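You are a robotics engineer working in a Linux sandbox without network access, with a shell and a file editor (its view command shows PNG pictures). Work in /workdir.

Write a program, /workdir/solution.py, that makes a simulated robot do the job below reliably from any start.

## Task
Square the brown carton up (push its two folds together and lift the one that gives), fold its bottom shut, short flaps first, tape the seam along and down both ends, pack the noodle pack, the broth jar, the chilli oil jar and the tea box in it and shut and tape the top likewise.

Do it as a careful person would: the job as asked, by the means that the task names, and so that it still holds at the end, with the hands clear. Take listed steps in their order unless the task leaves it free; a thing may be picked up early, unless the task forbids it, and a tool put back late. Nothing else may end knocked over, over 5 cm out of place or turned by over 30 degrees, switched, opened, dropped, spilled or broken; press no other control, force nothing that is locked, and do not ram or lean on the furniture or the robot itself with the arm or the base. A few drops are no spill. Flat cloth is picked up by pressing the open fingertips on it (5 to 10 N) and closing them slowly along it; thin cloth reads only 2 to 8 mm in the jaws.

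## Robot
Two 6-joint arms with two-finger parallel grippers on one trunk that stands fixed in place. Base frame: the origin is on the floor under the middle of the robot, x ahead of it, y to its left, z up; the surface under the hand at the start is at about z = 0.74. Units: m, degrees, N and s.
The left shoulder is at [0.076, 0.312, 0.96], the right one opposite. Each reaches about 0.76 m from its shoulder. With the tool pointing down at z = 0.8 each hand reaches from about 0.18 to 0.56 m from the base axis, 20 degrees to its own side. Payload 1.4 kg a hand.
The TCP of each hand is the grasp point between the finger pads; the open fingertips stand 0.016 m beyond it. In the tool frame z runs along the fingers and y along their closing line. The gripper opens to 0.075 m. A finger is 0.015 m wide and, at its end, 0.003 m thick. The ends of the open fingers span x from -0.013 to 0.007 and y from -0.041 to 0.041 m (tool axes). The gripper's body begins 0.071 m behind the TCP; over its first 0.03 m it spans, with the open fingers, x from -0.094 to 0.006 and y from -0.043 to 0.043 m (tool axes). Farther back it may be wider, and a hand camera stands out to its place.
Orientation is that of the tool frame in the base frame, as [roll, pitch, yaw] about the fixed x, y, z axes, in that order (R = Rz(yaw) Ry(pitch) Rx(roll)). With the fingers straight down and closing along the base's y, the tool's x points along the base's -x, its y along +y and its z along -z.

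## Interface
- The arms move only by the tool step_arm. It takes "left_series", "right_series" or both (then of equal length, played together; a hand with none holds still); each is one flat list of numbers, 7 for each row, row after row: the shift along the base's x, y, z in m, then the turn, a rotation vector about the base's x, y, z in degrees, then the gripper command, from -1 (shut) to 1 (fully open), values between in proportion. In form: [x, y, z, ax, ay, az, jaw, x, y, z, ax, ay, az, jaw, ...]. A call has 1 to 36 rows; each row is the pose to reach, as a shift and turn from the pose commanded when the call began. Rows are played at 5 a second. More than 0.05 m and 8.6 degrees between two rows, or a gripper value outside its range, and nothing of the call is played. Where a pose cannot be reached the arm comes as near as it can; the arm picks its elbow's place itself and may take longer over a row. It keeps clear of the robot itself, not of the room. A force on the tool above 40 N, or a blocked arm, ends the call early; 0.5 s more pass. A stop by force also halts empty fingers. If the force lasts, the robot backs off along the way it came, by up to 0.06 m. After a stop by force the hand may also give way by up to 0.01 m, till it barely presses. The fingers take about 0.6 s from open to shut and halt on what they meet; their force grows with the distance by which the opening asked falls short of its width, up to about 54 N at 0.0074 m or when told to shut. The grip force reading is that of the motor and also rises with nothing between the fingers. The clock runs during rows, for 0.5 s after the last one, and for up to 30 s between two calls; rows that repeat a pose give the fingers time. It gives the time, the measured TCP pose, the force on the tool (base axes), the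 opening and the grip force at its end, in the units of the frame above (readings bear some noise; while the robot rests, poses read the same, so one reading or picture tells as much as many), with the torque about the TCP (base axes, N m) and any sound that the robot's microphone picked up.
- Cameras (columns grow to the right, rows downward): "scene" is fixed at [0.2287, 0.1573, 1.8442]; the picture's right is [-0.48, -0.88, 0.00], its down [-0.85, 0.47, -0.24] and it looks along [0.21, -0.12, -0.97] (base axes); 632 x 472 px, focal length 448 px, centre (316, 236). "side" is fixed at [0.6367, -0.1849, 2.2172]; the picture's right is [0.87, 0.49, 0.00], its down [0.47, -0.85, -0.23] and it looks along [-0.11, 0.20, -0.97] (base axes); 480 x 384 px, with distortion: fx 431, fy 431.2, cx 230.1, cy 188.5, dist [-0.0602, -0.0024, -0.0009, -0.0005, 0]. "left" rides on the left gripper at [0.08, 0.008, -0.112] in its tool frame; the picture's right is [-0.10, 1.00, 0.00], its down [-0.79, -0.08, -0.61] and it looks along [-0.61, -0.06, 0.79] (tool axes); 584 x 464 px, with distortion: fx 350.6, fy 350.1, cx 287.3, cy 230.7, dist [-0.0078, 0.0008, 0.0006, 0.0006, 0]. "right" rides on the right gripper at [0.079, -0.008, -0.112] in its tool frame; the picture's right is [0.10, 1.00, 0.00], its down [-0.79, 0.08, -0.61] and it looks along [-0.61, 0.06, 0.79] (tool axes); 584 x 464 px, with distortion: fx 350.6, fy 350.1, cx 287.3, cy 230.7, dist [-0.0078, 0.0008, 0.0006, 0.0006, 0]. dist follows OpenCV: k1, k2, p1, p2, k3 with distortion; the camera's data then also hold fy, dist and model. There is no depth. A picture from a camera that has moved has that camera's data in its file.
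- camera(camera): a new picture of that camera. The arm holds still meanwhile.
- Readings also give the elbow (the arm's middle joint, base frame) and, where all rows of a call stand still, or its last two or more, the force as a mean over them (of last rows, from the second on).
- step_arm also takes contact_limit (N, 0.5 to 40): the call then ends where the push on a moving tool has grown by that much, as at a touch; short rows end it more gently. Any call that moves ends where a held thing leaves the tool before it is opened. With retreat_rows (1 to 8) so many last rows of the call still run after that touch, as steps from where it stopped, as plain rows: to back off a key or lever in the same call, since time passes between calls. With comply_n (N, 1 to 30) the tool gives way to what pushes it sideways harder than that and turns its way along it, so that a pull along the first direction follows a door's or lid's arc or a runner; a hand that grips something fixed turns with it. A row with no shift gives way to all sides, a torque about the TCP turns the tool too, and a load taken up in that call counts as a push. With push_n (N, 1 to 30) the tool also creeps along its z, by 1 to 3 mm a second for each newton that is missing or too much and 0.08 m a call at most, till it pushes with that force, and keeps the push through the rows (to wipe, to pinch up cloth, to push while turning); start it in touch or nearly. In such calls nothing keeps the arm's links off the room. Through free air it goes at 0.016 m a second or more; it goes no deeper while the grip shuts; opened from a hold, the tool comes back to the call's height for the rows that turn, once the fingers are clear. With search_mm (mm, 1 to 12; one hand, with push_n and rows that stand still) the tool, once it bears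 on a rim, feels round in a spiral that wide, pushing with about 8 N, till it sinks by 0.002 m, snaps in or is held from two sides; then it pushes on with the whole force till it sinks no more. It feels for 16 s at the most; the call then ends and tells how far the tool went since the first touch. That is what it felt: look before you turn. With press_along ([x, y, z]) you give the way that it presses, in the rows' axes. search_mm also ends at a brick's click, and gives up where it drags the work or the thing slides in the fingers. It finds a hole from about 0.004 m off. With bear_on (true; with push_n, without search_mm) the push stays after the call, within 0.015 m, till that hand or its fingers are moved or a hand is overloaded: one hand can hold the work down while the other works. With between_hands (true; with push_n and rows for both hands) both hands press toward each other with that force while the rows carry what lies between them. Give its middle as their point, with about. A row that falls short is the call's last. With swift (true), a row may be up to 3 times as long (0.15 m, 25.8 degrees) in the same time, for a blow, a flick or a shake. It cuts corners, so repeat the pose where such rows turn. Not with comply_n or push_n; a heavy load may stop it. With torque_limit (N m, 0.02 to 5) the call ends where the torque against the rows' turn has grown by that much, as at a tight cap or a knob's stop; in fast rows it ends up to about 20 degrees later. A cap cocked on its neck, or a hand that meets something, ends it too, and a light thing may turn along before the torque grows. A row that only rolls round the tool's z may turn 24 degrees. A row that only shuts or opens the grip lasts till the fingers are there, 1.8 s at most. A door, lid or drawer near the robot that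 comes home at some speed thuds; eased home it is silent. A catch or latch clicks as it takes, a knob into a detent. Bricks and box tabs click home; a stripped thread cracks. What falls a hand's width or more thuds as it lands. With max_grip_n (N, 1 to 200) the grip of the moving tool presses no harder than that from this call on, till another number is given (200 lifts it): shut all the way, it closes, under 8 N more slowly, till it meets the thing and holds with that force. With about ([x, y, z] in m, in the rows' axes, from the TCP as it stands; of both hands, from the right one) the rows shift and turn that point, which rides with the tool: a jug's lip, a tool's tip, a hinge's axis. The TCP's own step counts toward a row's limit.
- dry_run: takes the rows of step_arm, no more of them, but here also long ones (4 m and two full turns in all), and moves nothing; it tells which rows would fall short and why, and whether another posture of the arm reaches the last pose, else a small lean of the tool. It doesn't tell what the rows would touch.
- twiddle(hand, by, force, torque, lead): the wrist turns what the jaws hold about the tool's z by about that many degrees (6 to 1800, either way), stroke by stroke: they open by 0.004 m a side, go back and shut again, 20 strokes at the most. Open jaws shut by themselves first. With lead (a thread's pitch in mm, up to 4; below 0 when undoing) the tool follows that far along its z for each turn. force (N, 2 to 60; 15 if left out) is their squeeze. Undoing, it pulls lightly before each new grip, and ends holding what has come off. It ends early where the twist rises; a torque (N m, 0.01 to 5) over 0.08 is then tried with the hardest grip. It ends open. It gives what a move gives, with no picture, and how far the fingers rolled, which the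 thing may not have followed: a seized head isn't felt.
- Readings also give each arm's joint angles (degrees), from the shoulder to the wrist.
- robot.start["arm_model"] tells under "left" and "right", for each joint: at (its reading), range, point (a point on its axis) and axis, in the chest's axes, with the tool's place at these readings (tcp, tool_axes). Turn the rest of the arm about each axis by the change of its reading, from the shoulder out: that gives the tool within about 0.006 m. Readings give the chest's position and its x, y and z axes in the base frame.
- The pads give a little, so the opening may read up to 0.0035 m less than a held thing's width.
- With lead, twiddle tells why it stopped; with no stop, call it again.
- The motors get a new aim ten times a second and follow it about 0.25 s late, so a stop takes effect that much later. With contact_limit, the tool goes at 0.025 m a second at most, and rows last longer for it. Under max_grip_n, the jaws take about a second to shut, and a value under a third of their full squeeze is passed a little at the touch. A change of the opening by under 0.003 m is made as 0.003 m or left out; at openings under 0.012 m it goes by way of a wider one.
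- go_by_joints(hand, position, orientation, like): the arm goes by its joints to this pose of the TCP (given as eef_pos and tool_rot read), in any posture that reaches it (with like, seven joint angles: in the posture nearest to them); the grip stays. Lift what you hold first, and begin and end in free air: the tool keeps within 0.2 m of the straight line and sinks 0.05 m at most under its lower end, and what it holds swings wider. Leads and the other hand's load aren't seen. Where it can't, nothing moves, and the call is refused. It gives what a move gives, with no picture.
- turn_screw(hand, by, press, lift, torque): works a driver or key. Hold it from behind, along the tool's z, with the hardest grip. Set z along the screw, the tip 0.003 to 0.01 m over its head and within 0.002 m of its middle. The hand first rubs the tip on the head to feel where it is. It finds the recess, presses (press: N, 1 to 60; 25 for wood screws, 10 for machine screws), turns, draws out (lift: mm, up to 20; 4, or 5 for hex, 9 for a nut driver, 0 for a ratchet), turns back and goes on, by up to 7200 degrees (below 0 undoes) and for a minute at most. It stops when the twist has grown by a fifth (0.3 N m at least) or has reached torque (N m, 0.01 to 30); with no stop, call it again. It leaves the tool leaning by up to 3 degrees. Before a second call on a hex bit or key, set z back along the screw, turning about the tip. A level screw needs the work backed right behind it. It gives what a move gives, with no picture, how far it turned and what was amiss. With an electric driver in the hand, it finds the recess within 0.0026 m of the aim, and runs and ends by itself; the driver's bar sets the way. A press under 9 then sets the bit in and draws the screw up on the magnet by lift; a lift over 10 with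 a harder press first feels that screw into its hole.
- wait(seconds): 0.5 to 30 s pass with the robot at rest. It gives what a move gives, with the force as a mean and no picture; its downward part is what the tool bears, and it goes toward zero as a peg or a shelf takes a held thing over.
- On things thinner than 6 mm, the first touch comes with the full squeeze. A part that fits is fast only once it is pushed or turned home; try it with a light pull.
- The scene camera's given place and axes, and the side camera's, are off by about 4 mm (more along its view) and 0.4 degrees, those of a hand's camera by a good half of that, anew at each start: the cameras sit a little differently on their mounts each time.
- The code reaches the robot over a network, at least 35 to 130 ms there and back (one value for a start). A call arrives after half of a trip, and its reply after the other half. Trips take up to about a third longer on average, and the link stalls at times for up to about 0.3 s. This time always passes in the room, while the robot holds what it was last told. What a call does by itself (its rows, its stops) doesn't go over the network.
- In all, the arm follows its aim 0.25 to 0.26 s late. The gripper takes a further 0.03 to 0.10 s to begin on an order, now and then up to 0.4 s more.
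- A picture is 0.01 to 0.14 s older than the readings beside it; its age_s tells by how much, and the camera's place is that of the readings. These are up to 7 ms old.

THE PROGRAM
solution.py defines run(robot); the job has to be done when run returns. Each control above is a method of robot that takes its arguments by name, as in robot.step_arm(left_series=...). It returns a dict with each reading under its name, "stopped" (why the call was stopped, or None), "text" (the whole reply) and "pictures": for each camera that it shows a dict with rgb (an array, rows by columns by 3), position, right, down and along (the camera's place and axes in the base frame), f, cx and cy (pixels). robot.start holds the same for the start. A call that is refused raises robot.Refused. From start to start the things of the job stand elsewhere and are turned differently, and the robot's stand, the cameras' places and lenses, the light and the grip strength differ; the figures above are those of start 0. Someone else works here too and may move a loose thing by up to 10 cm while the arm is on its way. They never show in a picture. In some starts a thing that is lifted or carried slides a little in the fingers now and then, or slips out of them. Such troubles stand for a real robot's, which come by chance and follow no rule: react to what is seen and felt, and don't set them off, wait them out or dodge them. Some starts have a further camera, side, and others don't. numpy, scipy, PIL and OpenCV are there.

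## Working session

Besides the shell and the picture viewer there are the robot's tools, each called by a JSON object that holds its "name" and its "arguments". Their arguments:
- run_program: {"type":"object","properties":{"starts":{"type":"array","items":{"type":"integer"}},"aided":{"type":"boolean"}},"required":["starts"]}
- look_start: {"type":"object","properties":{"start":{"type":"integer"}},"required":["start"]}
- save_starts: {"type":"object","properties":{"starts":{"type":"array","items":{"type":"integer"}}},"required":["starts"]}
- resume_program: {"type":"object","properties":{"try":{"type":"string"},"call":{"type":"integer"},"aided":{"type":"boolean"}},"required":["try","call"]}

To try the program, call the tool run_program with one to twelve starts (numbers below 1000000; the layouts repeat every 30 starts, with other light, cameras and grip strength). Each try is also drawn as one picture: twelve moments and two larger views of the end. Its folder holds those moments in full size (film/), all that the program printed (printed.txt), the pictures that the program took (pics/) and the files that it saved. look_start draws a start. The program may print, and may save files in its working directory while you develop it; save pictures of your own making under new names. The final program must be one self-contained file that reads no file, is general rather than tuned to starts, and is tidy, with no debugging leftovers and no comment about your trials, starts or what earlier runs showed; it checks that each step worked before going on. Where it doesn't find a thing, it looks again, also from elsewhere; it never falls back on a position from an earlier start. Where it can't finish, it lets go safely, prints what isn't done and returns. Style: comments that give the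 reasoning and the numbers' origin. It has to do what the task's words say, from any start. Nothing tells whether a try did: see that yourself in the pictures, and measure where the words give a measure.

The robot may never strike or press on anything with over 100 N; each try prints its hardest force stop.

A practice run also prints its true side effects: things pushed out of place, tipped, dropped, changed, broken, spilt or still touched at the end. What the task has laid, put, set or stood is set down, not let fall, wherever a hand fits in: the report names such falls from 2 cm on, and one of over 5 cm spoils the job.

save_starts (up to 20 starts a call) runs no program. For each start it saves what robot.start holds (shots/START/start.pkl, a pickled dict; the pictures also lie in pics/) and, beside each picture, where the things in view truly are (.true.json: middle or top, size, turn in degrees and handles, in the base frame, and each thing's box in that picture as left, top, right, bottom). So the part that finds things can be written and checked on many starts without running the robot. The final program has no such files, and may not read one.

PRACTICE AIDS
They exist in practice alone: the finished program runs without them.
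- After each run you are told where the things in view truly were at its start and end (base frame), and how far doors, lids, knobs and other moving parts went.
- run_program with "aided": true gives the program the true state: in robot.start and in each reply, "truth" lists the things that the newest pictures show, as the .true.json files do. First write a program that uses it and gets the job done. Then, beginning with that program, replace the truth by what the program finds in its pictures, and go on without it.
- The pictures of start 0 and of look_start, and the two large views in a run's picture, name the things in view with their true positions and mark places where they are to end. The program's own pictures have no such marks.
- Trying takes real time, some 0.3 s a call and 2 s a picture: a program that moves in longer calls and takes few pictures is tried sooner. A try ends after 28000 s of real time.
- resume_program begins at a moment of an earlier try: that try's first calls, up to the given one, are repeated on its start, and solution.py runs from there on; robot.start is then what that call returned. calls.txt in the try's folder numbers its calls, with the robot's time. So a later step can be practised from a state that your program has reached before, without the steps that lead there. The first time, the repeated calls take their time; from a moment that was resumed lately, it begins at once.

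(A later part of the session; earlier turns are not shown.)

View /workdir/dev/img/m.png

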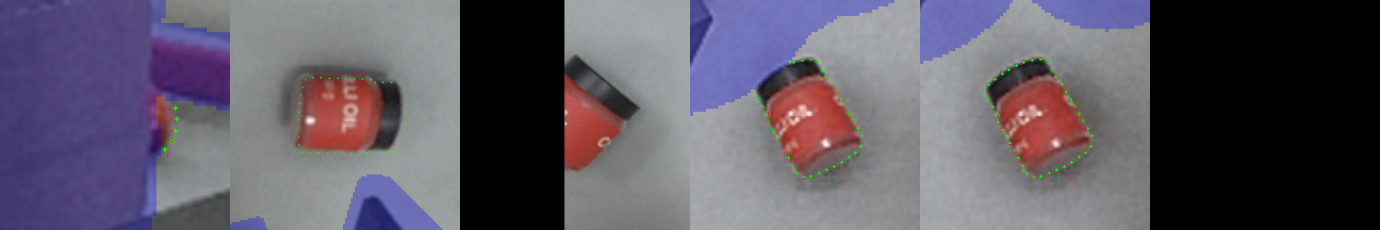

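```bash
cd /workdir && wc -l src/* && grep -n "DBG" src/*.py; cat src/f_scene.py
```

```text
    10 src/0_head.txt
   196 src/a_geom.py
   297 src/b_motion.py
   224 src/c_shapes.py
   395 src/d_vision.py
   122 src/dev.py
   135 src/e_plan.py
   323 src/f_scene.py
   287 src/g_handle.py
   298 src/h_carton.py
   282 src/i_fold.py
   165 src/j_tape.py
    86 src/k_pack.py
    32 src/l_job.py
    11 src/z_run.py
  2863 total
src/f_scene.py:173:                    print(thing.name, rest[2,2].round(), fit.state.round(), round(score,2), round(fit.support,2), fit.count) if 'DBG' in globals() else 0
# ---------------------------------------------------------------- the scene


class Scene:
    """The things on the table, the cameras that find them, and the arms' ways between them."""

    def __init__(self, robot):
        self.rig = Rig(robot)
        self.hands = self.left, self.right = self.rig.hands
        self.cameras = {name: Camera(name, picture, getattr(self.rig, name, None))
                        for name, picture in robot.start['pictures'].items()}
        self.fixed = [c for c in self.cameras.values() if not c.hand]
        self.carton, self.gun = Carton(), tape_gun()
        self.goods = [packet('noodle pack', (0.115, 0.05, 0.042), 'cream', 180, 0.8),
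                      jar('broth jar', 0.052, 0.066, 'brown', 'gold', 1.2),
                      jar('chilli oil jar', 0.044, 0.058, 'red', 'black', 0.9),
                      packet('tea box', (0.048, 0.048, 0.06), 'green', 90, 0.5)]
        self.known = []             # the things whose place is known
        self.sides = [-0.55, 0.55]  # no wall is nearer than the robot's stand needs
        self.rng = np.random.default_rng(0)

    def parts(self, *but):
        return [p for t in self.known if t not in but and t.grip is None for p in t.parts()]

    def other(self, hand):
        return self.right if hand is self.left else self.left

    def room(self, hand, *but, alone=False, back=0.66):
        return Room(hand, self.parts(*but), None if alone else self.other(hand), self.sides, back)

    def note(self, thing, state):
        """Take in where a thing was found. The table reaches on beyond it."""
        thing.state = state
        self.known += [] if thing in self.known else [thing]
        y = np.vstack(thing.parts())[:, 1]
        self.sides = [min(self.sides[0], y.min() - 0.07), max(self.sides[1], y.max() + 0.07)]

    # ---- travelling

    def travel(self, goals, jaw=None, but=(), **options):
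        """Swing hands through free air to joint angles, together if they keep to their sides."""
        def stops(hand, route):
            widths = [] if jaw is None else [To(jaw=jaw, time=0.2)]
            # The arm cuts corners, so it halts at each.
            return widths + [s for q in route for s in (To(q=q, speed=0.16 if hand.held else 0.22, spin=60), To(q=q, time=0.2))]

        def plan(hand, alone=False):
            width = max(hand.width, 0 if jaw is None else (jaw + 1) * 0.0375)
            return self.room(hand, *but, alone=alone, **options).route(hand.q, goals[hand], width)

        def inmost(hand, route):
            swept = [q for a, b in zip([hand.q] + route, route) for q in np.linspace(a, b, 5)]
            return min((hand.sign * p[:, 1] - r).min() for p, r in (body(hand, q, hand.width) for q in swept))
        for _ in range(len(goals) + 2):
            routes = {h: plan(h, True) for h in goals} if len(goals) == 2 else {}
            if not routes or None in routes.values() or sum(inmost(h, r) for h, r in routes.items()) < 0.05:
                routes = next(({h: r} for h, r in ((h, plan(h)) for h in goals) if r), None)
            if not routes:
                raise Stuck(f'there is no clear way for the {next(iter(goals)).side} arm')
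            starts = {h: h.q for h in routes}
            done = self.rig.go({h: stops(h, r) for h, r in routes.items()})
            if any(h.held and not h.holds for h in routes):
                raise Slipped
            if done:
                goals = {h: q for h, q in goals.items() if h not in routes}
            elif self.rig.reading['stopped']:
                self.rig.go({h: [To(q=h.q + (q - h.q) * min(1, 0.04 / (stride(q, h.q) + 1e-6)))] for h, q in starts.items()})
            if not goals:
                return
        raise Stuck('something is in the way of an arm')

    def reach(self, poses, **options):
        """Bring hands' working points to poses through free air."""
        self.travel({h: h.joints(*pose) for h, pose in poses.items()}, **options)
        self.rig.settle(*poses)

    def rest(self, *hands, **options):
        self.travel({h: resting(h) for h in hands or self.hands}, **options)

    # ---- looking

    def shoot(self, camera, thing=None):
        picture = self.rig.robot.camera(camera=camera.name)['pictures'][camera.name]
        view = View(camera, self.hands, camera.joints(picture) if camera.hand else None)
        view.hide(self.parts())
        view.develop(picture['rgb'])
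        view.hide(self.parts(thing))
        return view

    def glance(self, thing, count=2):
        """Pictures from the cameras that should show the most of a thing's outline."""
        shares = {}
        for camera in self.cameras.values():
            view = View(camera, self.hands)
            view.hide(self.parts(thing))
            shares[camera] = view.worth(thing)
        best = sorted(shares, key=shares.get, reverse=True)[:count]
        return [self.shoot(c, thing) for c in best if c is best[0] or shares[c] > 0.3 * shares[best[0]]]

    def peek(self, hand, target, thing, distances, merit=None):
        """A picture of a place from a hand's camera that is brought there, or None."""
        options = viewpoints(self.room(hand), target, distances, 60 if merit else 12, self.rng)
        camera = self.cameras[hand.side]
        for q in sorted(options, key=lambda q: stride(q, hand.q) - (merit(View(camera, self.hands, q)) if merit else 0))[:4]:
            try:
                self.travel({hand: q})
            except Stuck:
                continue
            return self.shoot(camera, thing)
        return None

    def sight(self, rows, share):
        """Colours and their names at rows of points on or in the carton, for the rows that show from above.

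        If no camera shows a share of them, the hands make way, and then they go and look.
        """
        solids, middle = [Solid(part) for part in self.carton.parts()], rows.mean((0, 1))

        def seen(view):
            return np.array([unit(view.eye - middle)[2] > 0.6 and all(map(view.shows, row))
                             and not any(s.hides(row, view.eye).any() for s in solids) for row in rows])

        def merit(view):
            return 9 * seen(view).mean() + unit(view.eye - middle)[2]
        for again in (False, True):
            if again:
                self.rest()
            best = max((View(camera, self.hands) for camera in self.cameras.values()), key=merit)
            if seen(best).mean() >= share:
                view = self.shoot(best.camera, self.carton)
                break
        else:
            for hand in 2 * self.hands:
                view = self.peek(hand, middle, self.carton, (0.28, 0.42), merit)
                self.rest(hand)
                if view and seen(view).any():
                    break
            else:
                raise Stuck('no camera shows the carton from above')
        columns, lines = np.moveaxis(np.round(view.pixels(rows[seen(view)])).astype(int), -1, 0)
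        note('sight', view.camera.name, seen(view).mean())
        return cv2.blur(view.colour, (3, 3))[lines, columns], view.names[lines, columns]

    def follow(self, thing, views, spread):
        """The best fit at a thing's last place or within the 10 cm that someone may move it."""
        fit = Fit(thing, views, thing.state, spread)
        if fit.good and fit.support > 0.8:
            return fit
        yaws = thing.yaw + np.arange(-45, 46, 7.5) if thing.sweep else [0]
        score, state = search(thing, views, thing.state, 0.13, yaws)
        moved = Fit(thing, views, state, spread)
        return moved if score > 0.2 and moved.good and (moved.count > fit.count or not fit.good) else fit

    def discover(self, thing, views):
        """The best fit of a thing anywhere on the table, or None."""
        best, merit = None, 0.15
        for view in views:
            view.hide(self.parts(thing))
        for place, rest in itertools.product(blobs(thing, views, 5), thing.rests):
            if len(thing.rests) > 1:
                thing.lay(rest)
            state = np.r_[1000 * place, 0 if thing.state is None else thing.state[2:]]
            centre = thing.pose(state)[0]
            near = sorted((v for v in views if v.shows(centre)), key=lambda v: -v.worth(thing, state))[:3]
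            if not near:
                continue
            _, state = search(thing, near, state, 0.02 + 0.4 * thing.size[0], np.arange(0, thing.sweep or 1, 15))
            score, state = search(thing, near, state, 0.03, state[2] + np.arange(-10, 11, 5) * bool(thing.sweep))
            if score > merit:
                fit = Fit(thing, near, state, thing.spread)
                if fit.good and score * fit.support > merit:
                    best, merit, lying = fit, score * fit.support, rest
                    print(thing.name, rest[2,2].round(), fit.state.round(), round(score,2), round(fit.support,2), fit.count) if 'DBG' in globals() else 0
        if best and len(thing.rests) > 1:
            thing.lay(lying)
        return best

    def locate(self, thing, spread=None, free=()):
        """See where a thing is now; if need be, the free hands go and look. Gives the fit."""
        spread = thing.spread if spread is None else spread
        views = self.glance(thing)
        for attempt in range(6):
            fit = self.follow(thing, views, spread)
            # A small part of its outline may be taken for the wrong edges.
            if fit.good and (not free or attempt > 1 or sum(v.outline(thing, fit.state)[2] for v in views) > 0.55):
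                thing.state = fit.state
                return fit
            if not free or attempt == 5:
                break
            if attempt == 0:
                self.rest(*free)
                views = self.glance(thing)
                continue
            hand = sorted(free, key=lambda h: -h.sign * thing.centre[1])[(attempt - 1) // 2 % len(free)]
            view = self.peek(hand, thing.centre, thing, (0.26 + thing.size[0] / 2, 0.45), lambda v: v.outline(thing)[2])
            self.rest(hand)
            views = ([view] if view else []) + [self.shoot(c, thing) for c in self.fixed]
        raise Lost(f'the {thing.name} is not to be seen')

    def find(self, things, views, free):
        """Look for things all over the table: in given views, then with the free hands' cameras."""
        places = [vec(x, y, TABLE) for x, y in ((0.5, -0.38), (0.5, 0.33), (0.48, 0), (0.68, -0.2),
                                                (0.68, 0.2), (0.33, -0.3), (0.33, 0.3), (0.55, -0.5))]
        self.known = [t for t in self.known if t not in things]
        for looks in range(12):
            glimpsed = []
            for thing in things:
                fit = thing not in self.known and self.discover(thing, views)
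                # A small part of an outline fits other headings too, so it is worth a closer look,
                # and so is what may have toppled.
                if fit and (fit.seen > 0.5 and looks + 1 >= len(thing.rests) or looks > 3 or thing is self.carton):
                    self.note(thing, fit.state)
                elif fit:
                    glimpsed.append(thing.pose(fit.state)[0])
            missing = [t.name for t in things if t not in self.known]
            if not missing:
                return
            if not places:
                break
            place = min(glimpsed or places, key=lambda p: sum(v.shows(p) for v in views))
            places = [p for p in places if p is not place]
            view = self.peek(max(free, key=lambda h: h.sign * place[1]), place, None, (0.35, 0.5))
            views = views + [self.shoot(c) for c in self.fixed[:1]] + ([view] if view else [])
        raise Stuck('not found: ' + ', '.join(missing))

    def fit_held(self, hand, cameras, spread):
        """The state of a held thing as some cameras see it; None if they are unsure."""
        carried, hand.held = Carried(hand), None            # or the views would leave it out
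        fit = Fit(carried, [self.shoot(c) for c in cameras], np.zeros(6), spread, sag=0)
        hand.held = carried.thing
        note('gauge', fit.state, round(fit.support, 2), fit.count, fit.doubt)
        return fit.state if fit.good else None

    def gauge(self, hand):
        """How far a thing seems to be from its known grip, to the hand's own camera."""
        return self.fit_held(hand, [self.cameras[hand.side]], vec(3, 1.5, 6, 0, 0, 0))

    def misplacement(self, hand):
        """How far a held thing is from where it is thought to be; under a load the arms err by up to 1 cm."""
        state = self.fit_held(hand, self.fixed, vec(0, 0, 0, 8, 8, 4))
        return np.zeros(3) if state is None else state[3:] / 1000

    def regauge(self, hand):
        """Whether a thing has slipped since it was gripped; against that look, the camera's errors cancel."""
        before, now = hand.held.gauged, self.gauge(hand)
        if before is None or now is None or abs(now[2] - before[2]) < 1.5:
            return False
        hand.held.grip = Carried(hand).grip(now - before)
        return True

    def review(self):
        """See whether someone has moved any of the loose things that are in view."""
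        views = [self.shoot(c) for c in self.fixed]
        for thing in (t for t in self.known if t is not self.carton):
            for view in views:
                view.hide(self.parts(thing))
            if max(view.outline(thing)[2] for view in views) > 0.6:
                fit = self.follow(thing, views, thing.spread)
                if fit.good and norm(fit.state[:2] - thing.state[:2]) > 10:
                    thing.state = fit.state

    def survey(self):
        """Find the flat carton, calibrate arms and cameras on it, then find the other things."""
        carton = self.carton
        self.rest(jaw=1)
        for _ in range(3):
            views = [self.shoot(c) for c in self.fixed]
            self.find([carton], views, self.hands)
            self.orient(views)
            for thing in [self.gun] + self.goods:       # known things are left out of its outline
                fit = thing not in self.known and self.discover(thing, views)
                if fit:
                    self.note(thing, fit.state)
            for view in views:
                view.hide(self.parts(carton))
            before = Fit(carton, views, carton.state, carton.spread)
            for hand in self.hands:
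                views += self.circle(hand)
            after = self.follow(carton, [self.shoot(c, carton) for c in self.fixed], carton.spread)
            if before.good and norm(after.state[:3] - before.state[:3]) > 4:
                continue                                # someone moved it meanwhile
            shares = calibrate(carton, views)
            if np.median(shares) > 0.6:
                self.orient(views)
                self.find([self.gun] + self.goods, views + [self.shoot(c) for c in self.fixed], self.hands)
                return
        raise Stuck('the cameras do not agree on where the carton is')

    def circle(self, hand, count=8):
        """Pictures of the carton from arm postures that differ as much as they can."""
        options = np.array(viewpoints(self.room(hand), self.carton.centre, (0.3, 0.5), 150, self.rng))
        chosen, views = [hand.q], []
        for _ in range(count):
            apart = cdist(options / options.std(0), np.array(chosen) / options.std(0)).min(1)
            chosen.append(options[apart.argmax()])
        chosen = chosen[1:]
        while chosen:
            q = chosen.pop(int(np.argmin([stride(q, hand.q) for q in chosen])))
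            try:
                self.travel({hand: q})
            except Stuck:
                continue
            views.append(self.shoot(self.cameras[hand.side], self.carton))
        self.rest(hand)
        return views

    def orient(self, views):
        """The flat carton's outline fits either way round; the dark slots between its flaps tell."""
        def darkness(state):
            p, R = self.carton.pose(state)
            # The upper layer is a short wall and then a long one; its slots lie between them.
            slots = block(((SHORT - LONG) / 2,), np.r_[-0.105:-0.05:12j, 0.05:0.105:12j], (CARD,))
            depths = []
            for view in views:
                at = view.pixels(p + (slots[:, None] + np.linspace(-0.016, 0.016, 17)[:, None] * X) @ R.T)
                columns, rows = np.moveaxis(np.round(at[view.inside(at).all(1)]).astype(int), -1, 0)
                light = view.colour[rows, columns, 2][(view.hidden[rows, columns] == 0).all(1)]
                depths += list(np.median(light, 1) - light.min(1))
            return np.mean(depths) if depths else 0
        self.carton.state = max((self.carton.state + np.r_[0, 0, a, np.zeros(9)] for a in (0, 180)), key=darkness)
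        self.carton.state[2] = wrap(self.carton.yaw + 90) - 90
```

```bash
cd /workdir && cat src/e_plan.py
```

```text
# ---------------------------------------------------------------- keeping clear


class Solid:
    """A convex obstacle."""

    def __init__(self, corners):
        self.planes = np.unique(np.round(ConvexHull(corners).equations, 6), axis=0)
        self.low, self.high = corners.min(0), corners.max(0)

    def gap(self, points, radii):
        return float((self.heights(points).max(1) - radii).min())

    def heights(self, points):
        return points @ self.planes[:, :3].T + self.planes[:, 3]

    def hides(self, points, eye):
        """For each point, whether the line from it to an eye passes through the solid."""
        here, there = self.heights(points), self.heights(eye)
        cuts = here / (here - there + 1e-12)
        return np.where(here > there, cuts, 0).max(-1).clip(0) < np.where(here < there, cuts, 1).min(-1)


# The robot's own stand, pole and shoulders, which it refuses to come near.
STAND = [Solid(part) for part in (block((-0.3, 0.17), (-0.45, 0.45), (0.6, 0.865)), drum(-0.04, 0, (0.8, 2), 0.09),
                                  drum(0.06, 0.3, (0.8, 1.02), 0.13), drum(0.06, -0.3, (0.8, 1.02), 0.13))]
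HAND_DOTS = {}


def body(hand, q, width):
    """Balls that cover the arm from the elbow on, the hand, and what it holds."""
    step = int(round(width / 0.005))
    if step not in HAND_DOTS:
        HAND_DOTS[step] = dots(gripper(step * 0.005), 0.02)
    points = HAND_DOTS[step]
    if hand.held:
        points = np.vstack([points, placed([hand.held.dots], *hand.held.grip)[0]])
    p, R = hand.pose(q)
    centres, radii = limbs(hand.side, q + hand.error[:6])
    return np.vstack([centres[6:], p + points @ R.T]), np.r_[radii[6:], np.zeros(len(points))]


class Room:
    """What one arm has to keep clear of."""

    # From things and from the other arm; and from the table enough to pass over a packet or a
    # jar, in case someone has moved one.
    MARGIN = vec(0.02, 0.05, 0.085)

    def __init__(self, hand, parts, other, sides, back):
        # Beyond the things stands the leaflet, leaning back, and there may be walls at the sides.
        bounds = [np.vstack([block((back, 1.5), (-1, 1), (TABLE,)), block((back + 0.12, 1.5), (-1, 1), (1.04,))]),
                  block((-1, 2), (-2, sides[0] + 0.015), (0, 2)), block((-1, 2), (sides[1] - 0.015, 2), (0, 2))]
        self.hand, self.solids = hand, STAND + [Solid(p) for p in bounds + parts]
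        self.margin = np.r_[np.full(len(self.solids), self.MARGIN[0]), self.MARGIN[1],
                            0.03 if hand.held else self.MARGIN[2]]                  # a load goes low
        self.other = None if other is None else body(other, other.q, other.width)

    def all_gaps(self, q, width):
        """Clearances from each solid, from the other arm and from the table, up to 0.1 m."""
        points, radii = body(self.hand, q, width)
        low, high = points.min(0) - 0.1, points.max(0) + 0.1
        things = [s.gap(points, radii) if (s.low < high).all() and (s.high > low).all() else 0.1 for s in self.solids]
        arm = 0.1
        if self.other and abs(np.median(self.other[0][:, 1]) - np.median(points[:, 1])) < 0.6:
            arm = (cdist(points[::2], self.other[0][::2]) - radii[::2, None] - self.other[1][::2]).min()
        return np.minimum(np.r_[things, arm, (points[:, 2] - radii).min() - TABLE], 0.1)

    def gaps(self, q, width):
        """Clearances from the nearest solid, from the other arm and from the table."""
        gaps = self.all_gaps(q, width)
        return np.r_[gaps[:-2].min(), gaps[-2:]]

    def route(self, start, goal, width):
        """The shortest clear route by way of poses near the straight one, else by scattered ones, or None."""
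        hand, ends = self.hand, [(q, self.all_gaps(q, width)) for q in (start, goal)]

        @functools.cache
        def clear(a, b, care):
            """Whether a swing keeps a share of the margins; near the ends, as much as these have."""
            steps = np.linspace(a, b, int(stride(vec(*a), vec(*b)) / 0.025) + 2)[:0:-1]
            for q in (q for first in range(4) for q in steps[first::4]):
                need = np.minimum.reduce([care * self.margin] + [gaps + 0.1 * care * stride(q, end) for end, gaps in ends])
                if (self.all_gaps(q, width) < need - 0.004).any():
                    return False
            return True

        def ways_out(q):
            p, R = hand.pose(q)
            side = hand.sign * Y
            shifts = [0.06 * Z, 0.13 * Z, 0.22 * Z, -0.07 * R[:, 2], 0.1 * (Z - R[:, 2]), 0.08 * (Z + side),
                      0.08 * (Z - side), 0.1 * Z - 0.18 * side, 0.08 * (Z - X), 0.16 * Z + 0.1 * (side - X)]
            found = [hand.solve(p + shift, R) for shift in shifts]
            # Where the tool cannot keep its direction, the shoulder alone lifts it.
            found += [q - vec(0, 15, 0, 0, 0, 0), q - vec(0, 25, 10, 0, 0, 0)]
            return [[]] + [[w] for w in found if slack(w) > 3 and w[2] > BENT - 6]

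        def shortest(middles, care):
            routes = [[start] + a + b + c + [goal] for a, b, c in itertools.product(outs, middles, ins)]
            routes.sort(key=lambda r: sum(stride(a, b) + 0.03 for a, b in zip(r, r[1:])))
            return next((r[1:] for r in routes if all(clear(tuple(a), tuple(b), care) for a, b in zip(r, r[1:]))), None)

        def scattered():
            tried = (start + goal) / 2 + np.random.default_rng(0).normal(size=(600, 6)) * (20 + abs(goal - start) / 4)
            return [[q] for q in tried if slack(q) > 3 and q[2] > BENT and (self.all_gaps(q, width) > self.margin).all()][:60]
        outs, near, ins = ways_out(start), ways_out((start + goal) / 2) + [[resting(hand)]], ways_out(goal)
        return shortest(near, 1) or shortest(near, 0.5) or shortest(scattered(), 0.5)


def stride(a, b):
    """About how far the hand goes between two sets of joint angles (each with its lever in m)."""
    return norm(np.radians(b - a) * vec(0.4, 0.4, 0.35, 0.25, 0.18, 0.12))


def resting(hand):
    """Joint angles with the hand raised and aside, out of the cameras' way."""
    return ik(hand.side, vec(0.3, 0.39 * hand.sign, 1.03), Rz(20 * hand.sign) @ Ry(-10) @ DOWN)


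def viewpoints(room, target, distances, count, rng):
    """Joint angles, clear of everything, from which the hand's camera sees a point from above."""
    hand, found = room.hand, []
    # The fingers leave the view free from 4 to 37 degrees off their own direction.
    sight = tool(vec(-sind(22), 0, cosd(22)), X)
    for _ in range(60 * count):
        ray = unit(np.r_[rng.normal(size=2) * 0.6, -1])
        R = tool(ray, rng.normal(size=3)) @ sight.T
        q = hand.solve(target - rng.uniform(*distances) * ray - R @ vec(0.08, 0, -0.112), R)
        if ray[2] < -0.6 and slack(q) > 8 and (room.gaps(q, hand.width) >= Room.MARGIN + 0.01).all():
            found.append(q)
            if len(found) == count:
                break
    return found
```

```bash
cd /workdir && cat src/g_handle.py src/k_pack.py src/l_job.py src/z_run.py; cat dev/t24.py
```

```text
# ---------------------------------------------------------------- picking and placing

# The gun in its own axes: the roller, its centre of weight, and the handle just behind the roll.
ROLLER, GUN_WEIGHT, HANDLE = vec(0.141, -0.05, 0), vec(0.012, -0.005, 0.005), vec(-0.044, -0.0174, 0.004)
EASY = 13                           # degrees of slack that make a pose as good as any


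class Grasp:
    """A pose of the TCP in a thing's axes, with the width between the jaws there."""

    def __init__(self, p, R, width, spare=0.03):
        self.pose, self.width, self.open = (p, R), width, min(0.075, width + spare)


def grasps(thing):
    """The ways to take a thing by two of its sides, the steepest first."""
    if thing.name == 'tape gun':
        ways = list(itertools.product((0, 0.025), (10, 15, 25, 35, 42), (-1, 1)))
        # Where the handle points away, the hand leans over the roll as far as its body clears it.
        ways += [(0.025, -10, -1), (0.025, -10, 1), (0.025, -25, 1)]
        return [Grasp(HANDLE - back * X, tool(Ry(-tilt) @ -Z, side * X), 0.022) for back, tilt, side in ways]
    found = []
    for tilt in sorted(range(-165, 181, 15), key=abs) + [22, -22, 38, -38, 52, -52]:
        fingers = Ry(-tilt) @ -Z
        # The TCP goes 18 mm in from where the fingers' line enters the thing. On a toppled jar,
        # the pads have to get past its widest.
        depth = (thing.size / 2 / np.maximum(abs(fingers), 1e-6)).min() - 0.018 if thing.upright else 0.009
        found += [Grasp(-depth * fingers, tool(fingers, side * cross(fingers, Y)), thing.size[1]) for side in (1, -1)]
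    # At the end of its reach the hand lies so flat that only a grip near the top keeps the camera up.
    edge = vec(-0.008 if not thing.period else 0.018 - thing.size[0] / 2, 0, thing.size[2] / 2 - 0.01)
    return found + [Grasp(edge, tool(Ry(-tilt) @ -Z, -X), thing.size[1]) for tilt in (45, 50, 55, 59, 62)]


def alike(thing, pose):
    """The poses in which a thing looks the same as in a given one."""
    return [(pose[0], pose[1] @ Rz(a)) for a in np.arange(0, 360, thing.period or 10)]


def turned_at(grasp, poses, angles):
    """Poses turned on the table about the place where a grasp holds them."""
    return [(p + R @ grasp.pose[0] - Rz(a) @ R @ grasp.pose[0], Rz(a) @ R) for p, R in poses for a in angles]


def ease(room, pose, grasp):
    """Degrees of slack with which a hand takes a thing at a pose, comes and goes; 0 if it cannot."""
    p, R = compose(pose, grasp.pose)
    if R[2, 2] > -0.4 or abs(R[2, 1]) > 0.3:
        return 0
    joints, merit = [], 90
    # Coming and going, the tool may lean a little.
    for there, leeway in ((p, 0), (p - 0.05 * R[:, 2], 8), (p + 0.03 * Z, 8)):
        joints.append(room.hand.solve(there, R))
        merit = min(merit, slack(joints[-1]) + leeway)
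        if merit < 4:
            return 0
    return 0 if any((room.gaps(q, grasp.open) < (0.008, 0.03, 0.005)).any() for q in joints[:2]) else merit


def easiest(room, poses, grasp):
    return max(((ease(room, pose, grasp), pose) for pose in poses), key=lambda e: e[0])


def fits(scene, thing, pose):
    """Whether a thing would have 3 cm to spare all round at a pose."""
    points = placed([thing.dots], *pose)[0]
    return all(Solid(part).gap(points, 0) > 0.03 for part in scene.parts(thing))


def places(scene, thing, side, avoid=()):
    """Free upright poses on one side of the table, within the bounds that the stand leaves."""
    solids = [Solid(p) for p in scene.parts(thing)]
    for x, y in itertools.product(np.arange(0.28, 0.68, 0.02), side * np.arange(0.2, 0.5, 0.02)):
        for yaw in np.arange(0, thing.period or 1, 10):
            pose = vec(x, y, TABLE + thing.size[2] / 2), Rz(yaw)
            points = placed([thing.dots], *pose)[0]
            low, high = points.min(0), points.max(0)
            if (low[0] > 0.245 and high[0] < 0.69 and low[1] > scene.sides[0] + 0.01 and high[1] < scene.sides[1] - 0.01
                    and all(s.gap(points, 0) > 0.003 for s in avoid)
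                    and all(s.gap(points, 0) > 0.03 for s in solids if (s.low < high + 0.03).all() and (s.high > low - 0.03).all())):
                yield pose


def beyond(thing, pose=None):
    """The leaflet is at least this far, if a hand keeps to the robot's side of a thing."""
    return max(0.66, placed([thing.dots], *(pose or thing.pose()))[0][:, 0].max() + 0.03)


def plan_move(scene, hand, thing, goals, back=0):
    """For the first of some goals that can be reached: the pose taken, the grasp, the pose left."""
    room, starts = scene.room(hand, thing, back=max(back, beyond(thing))), []
    # Where no square grip is in reach, the shutting jaws turn a packet toward themselves.
    for askew in [(0,)] + [(-a, a) for a in (10, 15, 20, 24, 28) if thing.period in (90, 180)]:
        starts = starts or [(merit, pose, grasp) for grasp in grasps(thing) for merit, pose
                            in [easiest(room, turned_at(grasp, alike(thing, thing.pose()), askew), grasp)] if merit]
    for goal in goals if starts else ():
        plans = [(min(first, second, EASY), start, grasp, end) for first, start, grasp in starts
                 for second, end in [easiest(room, alike(thing, goal), grasp)] if second]
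        if plans:
            return max(plans, key=lambda plan: plan[0])[1:]
    return None


def plan_staging(scene, hand, thing, wanted, near, area):
    """A move to a place outside an area and near a point, where the thing can be taken as wanted."""
    room = scene.room(hand, thing)
    spots = sorted(places(scene, thing, hand.sign, area), key=lambda pose: norm(pose[0][:2] - near))
    return plan_move(scene, hand, thing, (spot for spot in spots if not wanted
                                          or any(easiest(room, alike(thing, spot), g)[0] > EASY for g in wanted)))


def pick(scene, hand, thing, pose, grasp):
    """Take a thing and lift it; False if it has to be planned anew, because it was not there."""
    hand.point = TCP
    p, R = compose(pose, grasp.pose)
    scene.reach({hand: (p - 0.05 * R[:, 2], R)}, jaw=opening(0.075 if thing.size[1] < 0.06 else grasp.open),
                back=beyond(thing))
    # A last look from close by tells where it is against the fingers, and whether it was moved.
    before, yaw = thing.centre, thing.yaw
    fit = scene.follow(thing, [scene.shoot(scene.cameras[hand.side], thing)], thing.spread)
    if fit.good:
        thing.state = fit.state
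    elif norm(thing.missed - before) > 0.01:        # else it has been found here again since
        thing.missed = before
        scene.locate(thing)
    turned = wrap(thing.yaw - yaw, thing.sweep) if thing.sweep else 0
    if norm(thing.centre - before) > 0.015 or abs(turned) > 10:
        return False
    pose = pose[0] + thing.centre - before + fit.good * 0.8 * fit.sag * Z, Rz(turned) @ pose[1]
    p, R = compose(pose, grasp.pose)
    hand.go(To(p - 0.04 * R[:, 2], R, jaw=opening(grasp.open)), To(p, speed=0.08))
    if norm(hand.at - hand.aim) < 0.018:            # else a finger has landed on it
        scene.rig.settle(hand)
        # The gun needs the hardest grip against its overhang; packets and jars need little.
        hand.go(To(jaw=-1, time=1.0), rest=0.4, max_grip_n=200 if thing is scene.gun else 12)
    if hand.jaw > -1 or not grasp.width - 0.012 < hand.width < grasp.width + 0.005:
        hand.go(To(jaw=opening(grasp.open), time=0.8), To(p - 0.05 * R[:, 2]))
        return False
    # Shutting centres the thing between the jaws.
    centre, axes = compose(inverse(hand.tcp), pose)
    nominal = inverse(grasp.pose)
    thing.grip = vec(centre[0], nominal[0][1], centre[2]), nominal[1]
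    hand.held, thing.taken = thing, thing.taken + [pose]
    thing.gauged = scene.gauge(hand) if thing is scene.gun else None
    hand.load = thing.weight, compose(thing.grip, (GUN_WEIGHT if thing is scene.gun else TCP, np.eye(3)))[0]
    hand.go(To(p + 0.03 * Z, speed=0.06))
    if not hand.holds:
        raise Slipped
    return True


def forget_load(hand):
    if hand.held:
        hand.held.grip = None
    hand.held, hand.load = None, (0.0, TCP)


def release(scene, hand, pose, width):
    """Set down what the hand holds, just below it, and open the jaws to a width."""
    thing, (p, R) = hand.held, compose(pose, inverse(hand.held.grip))
    hand.go(To(p + 0.006 * Z, R, speed=0.06), To(p, push=-1.5 * Z, speed=0.03), rest=0.4)
    if not hand.holds:
        raise Slipped
    thing.lay(UPRIGHT if pose[1][2, 2] > 0.5 else TOPPLED)
    thing.put(pose[0], heading(pose[1][:, 0 if thing.upright else 2]))
    forget_load(hand)
    hand.go(To(hand.at, push=0 * Z, time=0.4), To(jaw=opening(width), time=0.6), rest=0.4)


def put_down(scene, hand, pose, grasp):
    hand.point = TCP
    p, R = compose(pose, inverse(hand.held.grip))
    scene.reach({hand: (p + 0.03 * Z, R)}, back=max(beyond(hand.held), beyond(hand.held, pose)))
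    release(scene, hand, pose, grasp.open)
    hand.go(To(p - 0.05 * R[:, 2] + 0.01 * Z, speed=0.1))


def put_aside(scene, hand, near, best=()):
    """Set what a hand holds down: at a best pose, out of the way near a point, or where it was taken."""
    thing = hand.held
    room, grasp = scene.room(hand, thing), Grasp(*inverse(thing.grip), hand.width)
    spots = [pose for pose in best if fits(scene, thing, pose)] + sorted(
        places(scene, thing, hand.sign, work_area(scene)), key=lambda pose: norm(pose[0][:2] - near))
    put_down(scene, hand, next((spot for spot in spots if ease(room, spot, grasp) > 8), thing.pose()), grasp)


def retrying(scene, hand, thing, step):
    """Repeat a step with a thing until it says that it is done; find the thing anew after a mishap."""
    for _ in range(8):
        try:
            if step():
                return
        except (Slipped, Lost):
            forget_load(hand)
            hand.point = TCP
            hand.go(To(hand.aim + 0.03 * Z, push=0 * Z, jaw=1))
            scene.rest(hand)
            if thing in scene.goods:
                thing.rests = [UPRIGHT, TOPPLED]
            scene.find([thing], [scene.shoot(c) for c in scene.fixed + [scene.cameras[hand.side]]], [hand])
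    raise Stuck(f'the {thing.name} cannot be handled')


def carry_out(scene, hand, thing, plan):
    start, grasp, end = plan
    if not pick(scene, hand, thing, start, grasp):
        return False
    put_down(scene, hand, end, grasp)
    return True


def plan_pick(scene, hand, thing, wanted):
    room = scene.room(hand, thing, back=beyond(thing))
    return next(((pose, grasp) for grasp in wanted
                 for merit, pose in [easiest(room, alike(thing, thing.pose()), grasp)] if merit > 9), None)


def take(scene, hand, thing, wanted, near, area=()):
    """Get a thing into the hand in a wanted grasp, setting it down near a point first if need be."""
    plan = plan_pick(scene, hand, thing, wanted)
    if plan:
        return pick(scene, hand, thing, *plan)
    plan = plan_staging(scene, hand, thing, wanted, near, area)
    if not plan:
        raise Lost(f'the {thing.name} is out of reach')
    carry_out(scene, hand, thing, plan)
    return False


def hand_for(scene, thing):
    """The packets stand on the left, the jars and the gun on the right."""
    return scene.left if thing.period in (90, 180) else scene.right


def work_area(scene):
    """Where carton and hands will go: squared, turned over, swung round, taped, and pulled in."""
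    carton, heights = scene.carton, (0.6, 0.9)
    area = [block((0.18, 0.56), (-0.365, 0.365), heights), block((0.3, 0.47), (-0.385, 0.385), heights),
            drum(*FLAT_AT[:2], heights, 0.47), drum(0.6, -0.125, heights, 0.2), drum(*TAPE_AT[:2], heights, 0.34)]
    if carton.state[SHEAR] < 20:
        corners = np.vstack(carton.parts()) - carton.centre
        area.append(np.vstack([level(c, z) + 1.1 * corners for c in (carton.centre, FLAT_AT) for z in heights]))
    return [Solid(part) for part in area]


def packing_grasps(thing):
    """From above and shallow, so that the hand fits into the carton: (tilt, off the middle, depth)."""
    tilt, off, depth = {'noodle pack': (-3, 0.018, 0.004), 'broth jar': (10, 0, 0.015),
                        'chilli oil jar': (11, 0, 0.01), 'tea box': (12, 0, 0.01)}[thing.name]
    return [Grasp(vec(off, 0, thing.size[2] / 2 - depth), tool(Ry(-tilt) @ -Z, -X), thing.size[1])]


def in_area(thing, pose, area):
    return any(s.gap(placed([thing.dots], *pose)[0], 0) < -0.008 for s in area)


def plan_aside(scene, thing, area):
    hand = hand_for(scene, thing)
    if thing is scene.gun:
        # Where the jars have taken all the room, it goes back to a place that it came from.
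        plans = (plan_move(scene, hand, thing, [pose], beyond(thing, pose)) for pose in thing.taken[::-1]
                 if fits(scene, thing, pose) and not in_area(thing, pose, area))
        return plan_staging(scene, hand, thing, [], vec(0.42, -0.45), area) or next(filter(None, plans), None)
    # Best is a place near the robot, from which it can later be taken from straight above.
    near = vec(0.3, 0.45 * hand.sign)
    return (plan_staging(scene, hand, thing, packing_grasps(thing), near, area)
            or plan_staging(scene, hand, thing, [], near, area))


def clear_away(scene):
    """Move the things that stand where the carton will be worked on to the sides."""
    area = work_area(scene)
    for _ in range(12):
        things = [scene.gun] + sorted((t for t in scene.goods if t in scene.known), key=lambda t: t.centre[0])
        things = [t for t in things if in_area(t, t.pose(), area)]
        if not things:
            return
        thing = next((t for t in things if plan_aside(scene, t, area)), None)
        if not thing:
            raise Stuck(f'there is no room for the {things[0].name}')

        def step():
            plan = plan_aside(scene, thing, area)
            return not plan or carry_out(scene, hand_for(scene, thing), thing, plan)
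        retrying(scene, hand_for(scene, thing), thing, step)
    raise Stuck('the table cannot be cleared')




# ---------------------------------------------------------------- packing

# Each thing's place along and across the seam (m), its heading from the seam's, and by how many
# degrees the hand leans it toward the robot. The hands then pass walls and neighbours by 6 mm.
SLOTS = {'noodle pack': (0.016, 0.033, 180, 19), 'broth jar': (-0.077, 0, 0, 0),
         'chilli oil jar': (-0.021, -0.037, -90, 0), 'tea box': (0.039, -0.032, -90, 0)}
FLOOR = TABLE + 0.01                # two layers of card that lie loosely


def slot(carton, thing, leant=True):
    """A thing's pose in the carton; leant, it stands on its near lower edge."""
    along, across = seam(carton)
    s, l, yaw, lean = SLOTS[thing.name]
    R = Rz(heading(along) + yaw)
    edge = -thing.size[1] / 2 * across - thing.size[2] / 2 * Z
    tip = turn(-lean * leant * along)
    return level(carton.centre + s * along + l * across, FLOOR + thing.size[2] / 2) + edge - tip @ edge, tip @ R


def lower_in(scene, hand, thing):
    """Set what the hand holds into its slot; False, and out again, if it meets something on the way."""
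    carton, hand.point = scene.carton, TCP
    over = (HINGE[0] + FLAP + 0.025 + carton.centre[2] - FLOOR) * Z
    p, R = compose(slot(carton, thing), inverse(thing.grip))
    scene.reach({hand: (p + over, R)})
    before = carton.centre
    with contextlib.suppress(Lost):
        scene.locate(carton)
    note('moved', 1000*(carton.centre-before), cstate())
    if norm(carton.centre - before) > 0.015:
        return False
    p, R = compose(slot(carton, thing), inverse(thing.grip))
    # In steps of 3 cm, a hand that lands on an edge presses with 12 N at the most.
    for k in np.linspace(1, 0.05, 7):
        hand.go(To(p + k * over, R, speed=0.06))
        if not hand.holds:
            raise Slipped
        note(thing.name, np.round(1000*(hand.at-hand.aim)), hand.width, cstate().split('shear')[-1], itemerr(hand))
        if hand.at[2] - hand.aim[2] > 0.012:
            hand.go(To(p + over, speed=0.08))
            return False
        if k > 0.8:
            scene.rig.settle(hand)
    release(scene, hand, slot(carton, thing), thing.size[1] + 0.009)
    note('released', np.round(1000*(hand.at-p)), hand.width, cstate().split('shear')[-1])
    hand.go(To(p - 0.025 * R[:, 2] * vec(0, 0, 1) - 0.012 * R[:, 2] * vec(1, 1, 0), speed=0.04), To(p + over - 0.02 * Z, speed=0.08))
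    return True


def in_slot(scene, thing):
    """Whether something other than the carton's floor shows where a thing should stand."""
    span = np.linspace(-0.3, 0.3, 5)
    points = placed([block(span, span, (0.5,)) * thing.size], *slot(scene.carton, thing, False))[0]
    names = scene.sight(points[:, None], 0.4)[1]
    note('in slot', thing.name, np.mean(names == NAMES.index('card')))
    return np.mean(names == NAMES.index('card')) < 0.75


def pack(scene):
    for thing in scene.goods:
        hand = hand_for(scene, thing)
        if thing not in scene.known:
            continue

        def step():
            if hand.held and norm(level(scene.carton.centre - FOLD_AT)) > 0.04:
                put_aside(scene, hand, vec(0.32, 0.4 * hand.sign))          # both hands have to fetch the carton
            if not hand.held:
                bring(scene, FOLD_AT, 90)
                scene.rest()
                area = [Solid(block((0.2, 0.5), (-0.2, 0.2), (0.6, 0.9)))]
                if not take(scene, hand, thing, packing_grasps(thing), vec(0.32, 0.3 * hand.sign), area):
                    return False
            watch(scene)
            if norm(level(scene.carton.centre - FOLD_AT)) > 0.04 or not lower_in(scene, hand, thing):
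                return False
            scene.known.remove(thing)
            scene.rest(hand)
            if not in_slot(scene, thing):
                raise Lost(f'the {thing.name} is not in the carton')
            return True
        retrying(scene, hand, thing, step)
        checkpoint(thing.name[:3])
    note(packed())


# ---------------------------------------------------------------- the job

STEPS = [('find the things', Scene.survey),
         ('make room', clear_away),
         ('square the carton up', square_up),
         ('stand it up', stand_up),
         ('fold the short bottom flaps', fold_shorts),
         ('fold the long bottom flaps', fold_longs),
         ('tape the bottom', tape),
         ('turn the carton over', turn_over),
         ('pack the goods', pack),
         ('fold the short top flaps', fold_shorts),
         ('fold the long top flaps', fold_longs),
         ('tape the top', tape),
         ('put the tape gun back', put_back)]


def let_go(scene):
    """Take the pressure off, set down what is held, and raise the hands clear of everything."""
    failures = (Stuck, scene.rig.robot.Refused)
    for hand in scene.hands:
        with contextlib.suppress(*failures):
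            if hand.push.any():
                back_off(scene, {hand: 0.04 * Z})
    for hand in scene.hands:
        with contextlib.suppress(*failures):
            if hand.held and hand.holds:
                put_aside(scene, hand, vec(0.4, 0.45 * hand.sign), hand.held.taken[:1])
            forget_load(hand)
            scene.rest(hand, jaw=1)


def run(robot):
    scene = Scene(robot)
    for k, (name, step) in enumerate(STEPS):
        try:
            step(scene)
        except (Stuck, robot.Refused) as reason:
            print(f'Stopped, because {reason}. Not done:', '; '.join(name for name, _ in STEPS[k:]))
            break
    let_go(scene)
exec(open('/workdir/dev/lib.py').read())
DBG=1
run='087_start133'; P=[k for k in pics(run) if 531<=k<=545]
V=[replay(run,k) for k in P]; sc=V[0][0]; t=sc.goods[2]; t.rests=[UPRIGHT,TOPPLED]; sc.known.remove(t)
for n in (3,5,7):
    t0=time.time(); f=sc.discover(t,[v[1] for v in V[:n]]); print(n,f and (f.state,f.seen),t.upright,round(time.time()-t0,1))
t.state=f.state; sc.known.append(t)
sheet([crop(v,draw(v,rgb,[t],3),t,.07,3) for _,v,rgb,_ in V[:8] if v.shows(t.centre)],6)
for h in sc.hands: h.q=resting(h)
area=[Solid(block((0.2, 0.5), (-0.2, 0.2), (0.6, 0.9)))]
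for x,y in ((456,-319),(350,-200),(350,-300),(420,-160),(300,-400),(550,-300),(520,-150),(600,-400)):
    o=''; t0=time.time()
    for yaw in range(0,360,30):
        t.state=vec(x,y,yaw); p=plan_staging(sc,sc.right,t,packing_grasps(t),vec(.32,-.3),area) ; q=p or plan_staging(sc,sc.right,t,[],vec(.32,-.3),area)
        o+='o' if p else 'f' if q else '.'
    print(x,y,o,round(time.time()-t0),flush=True)
```

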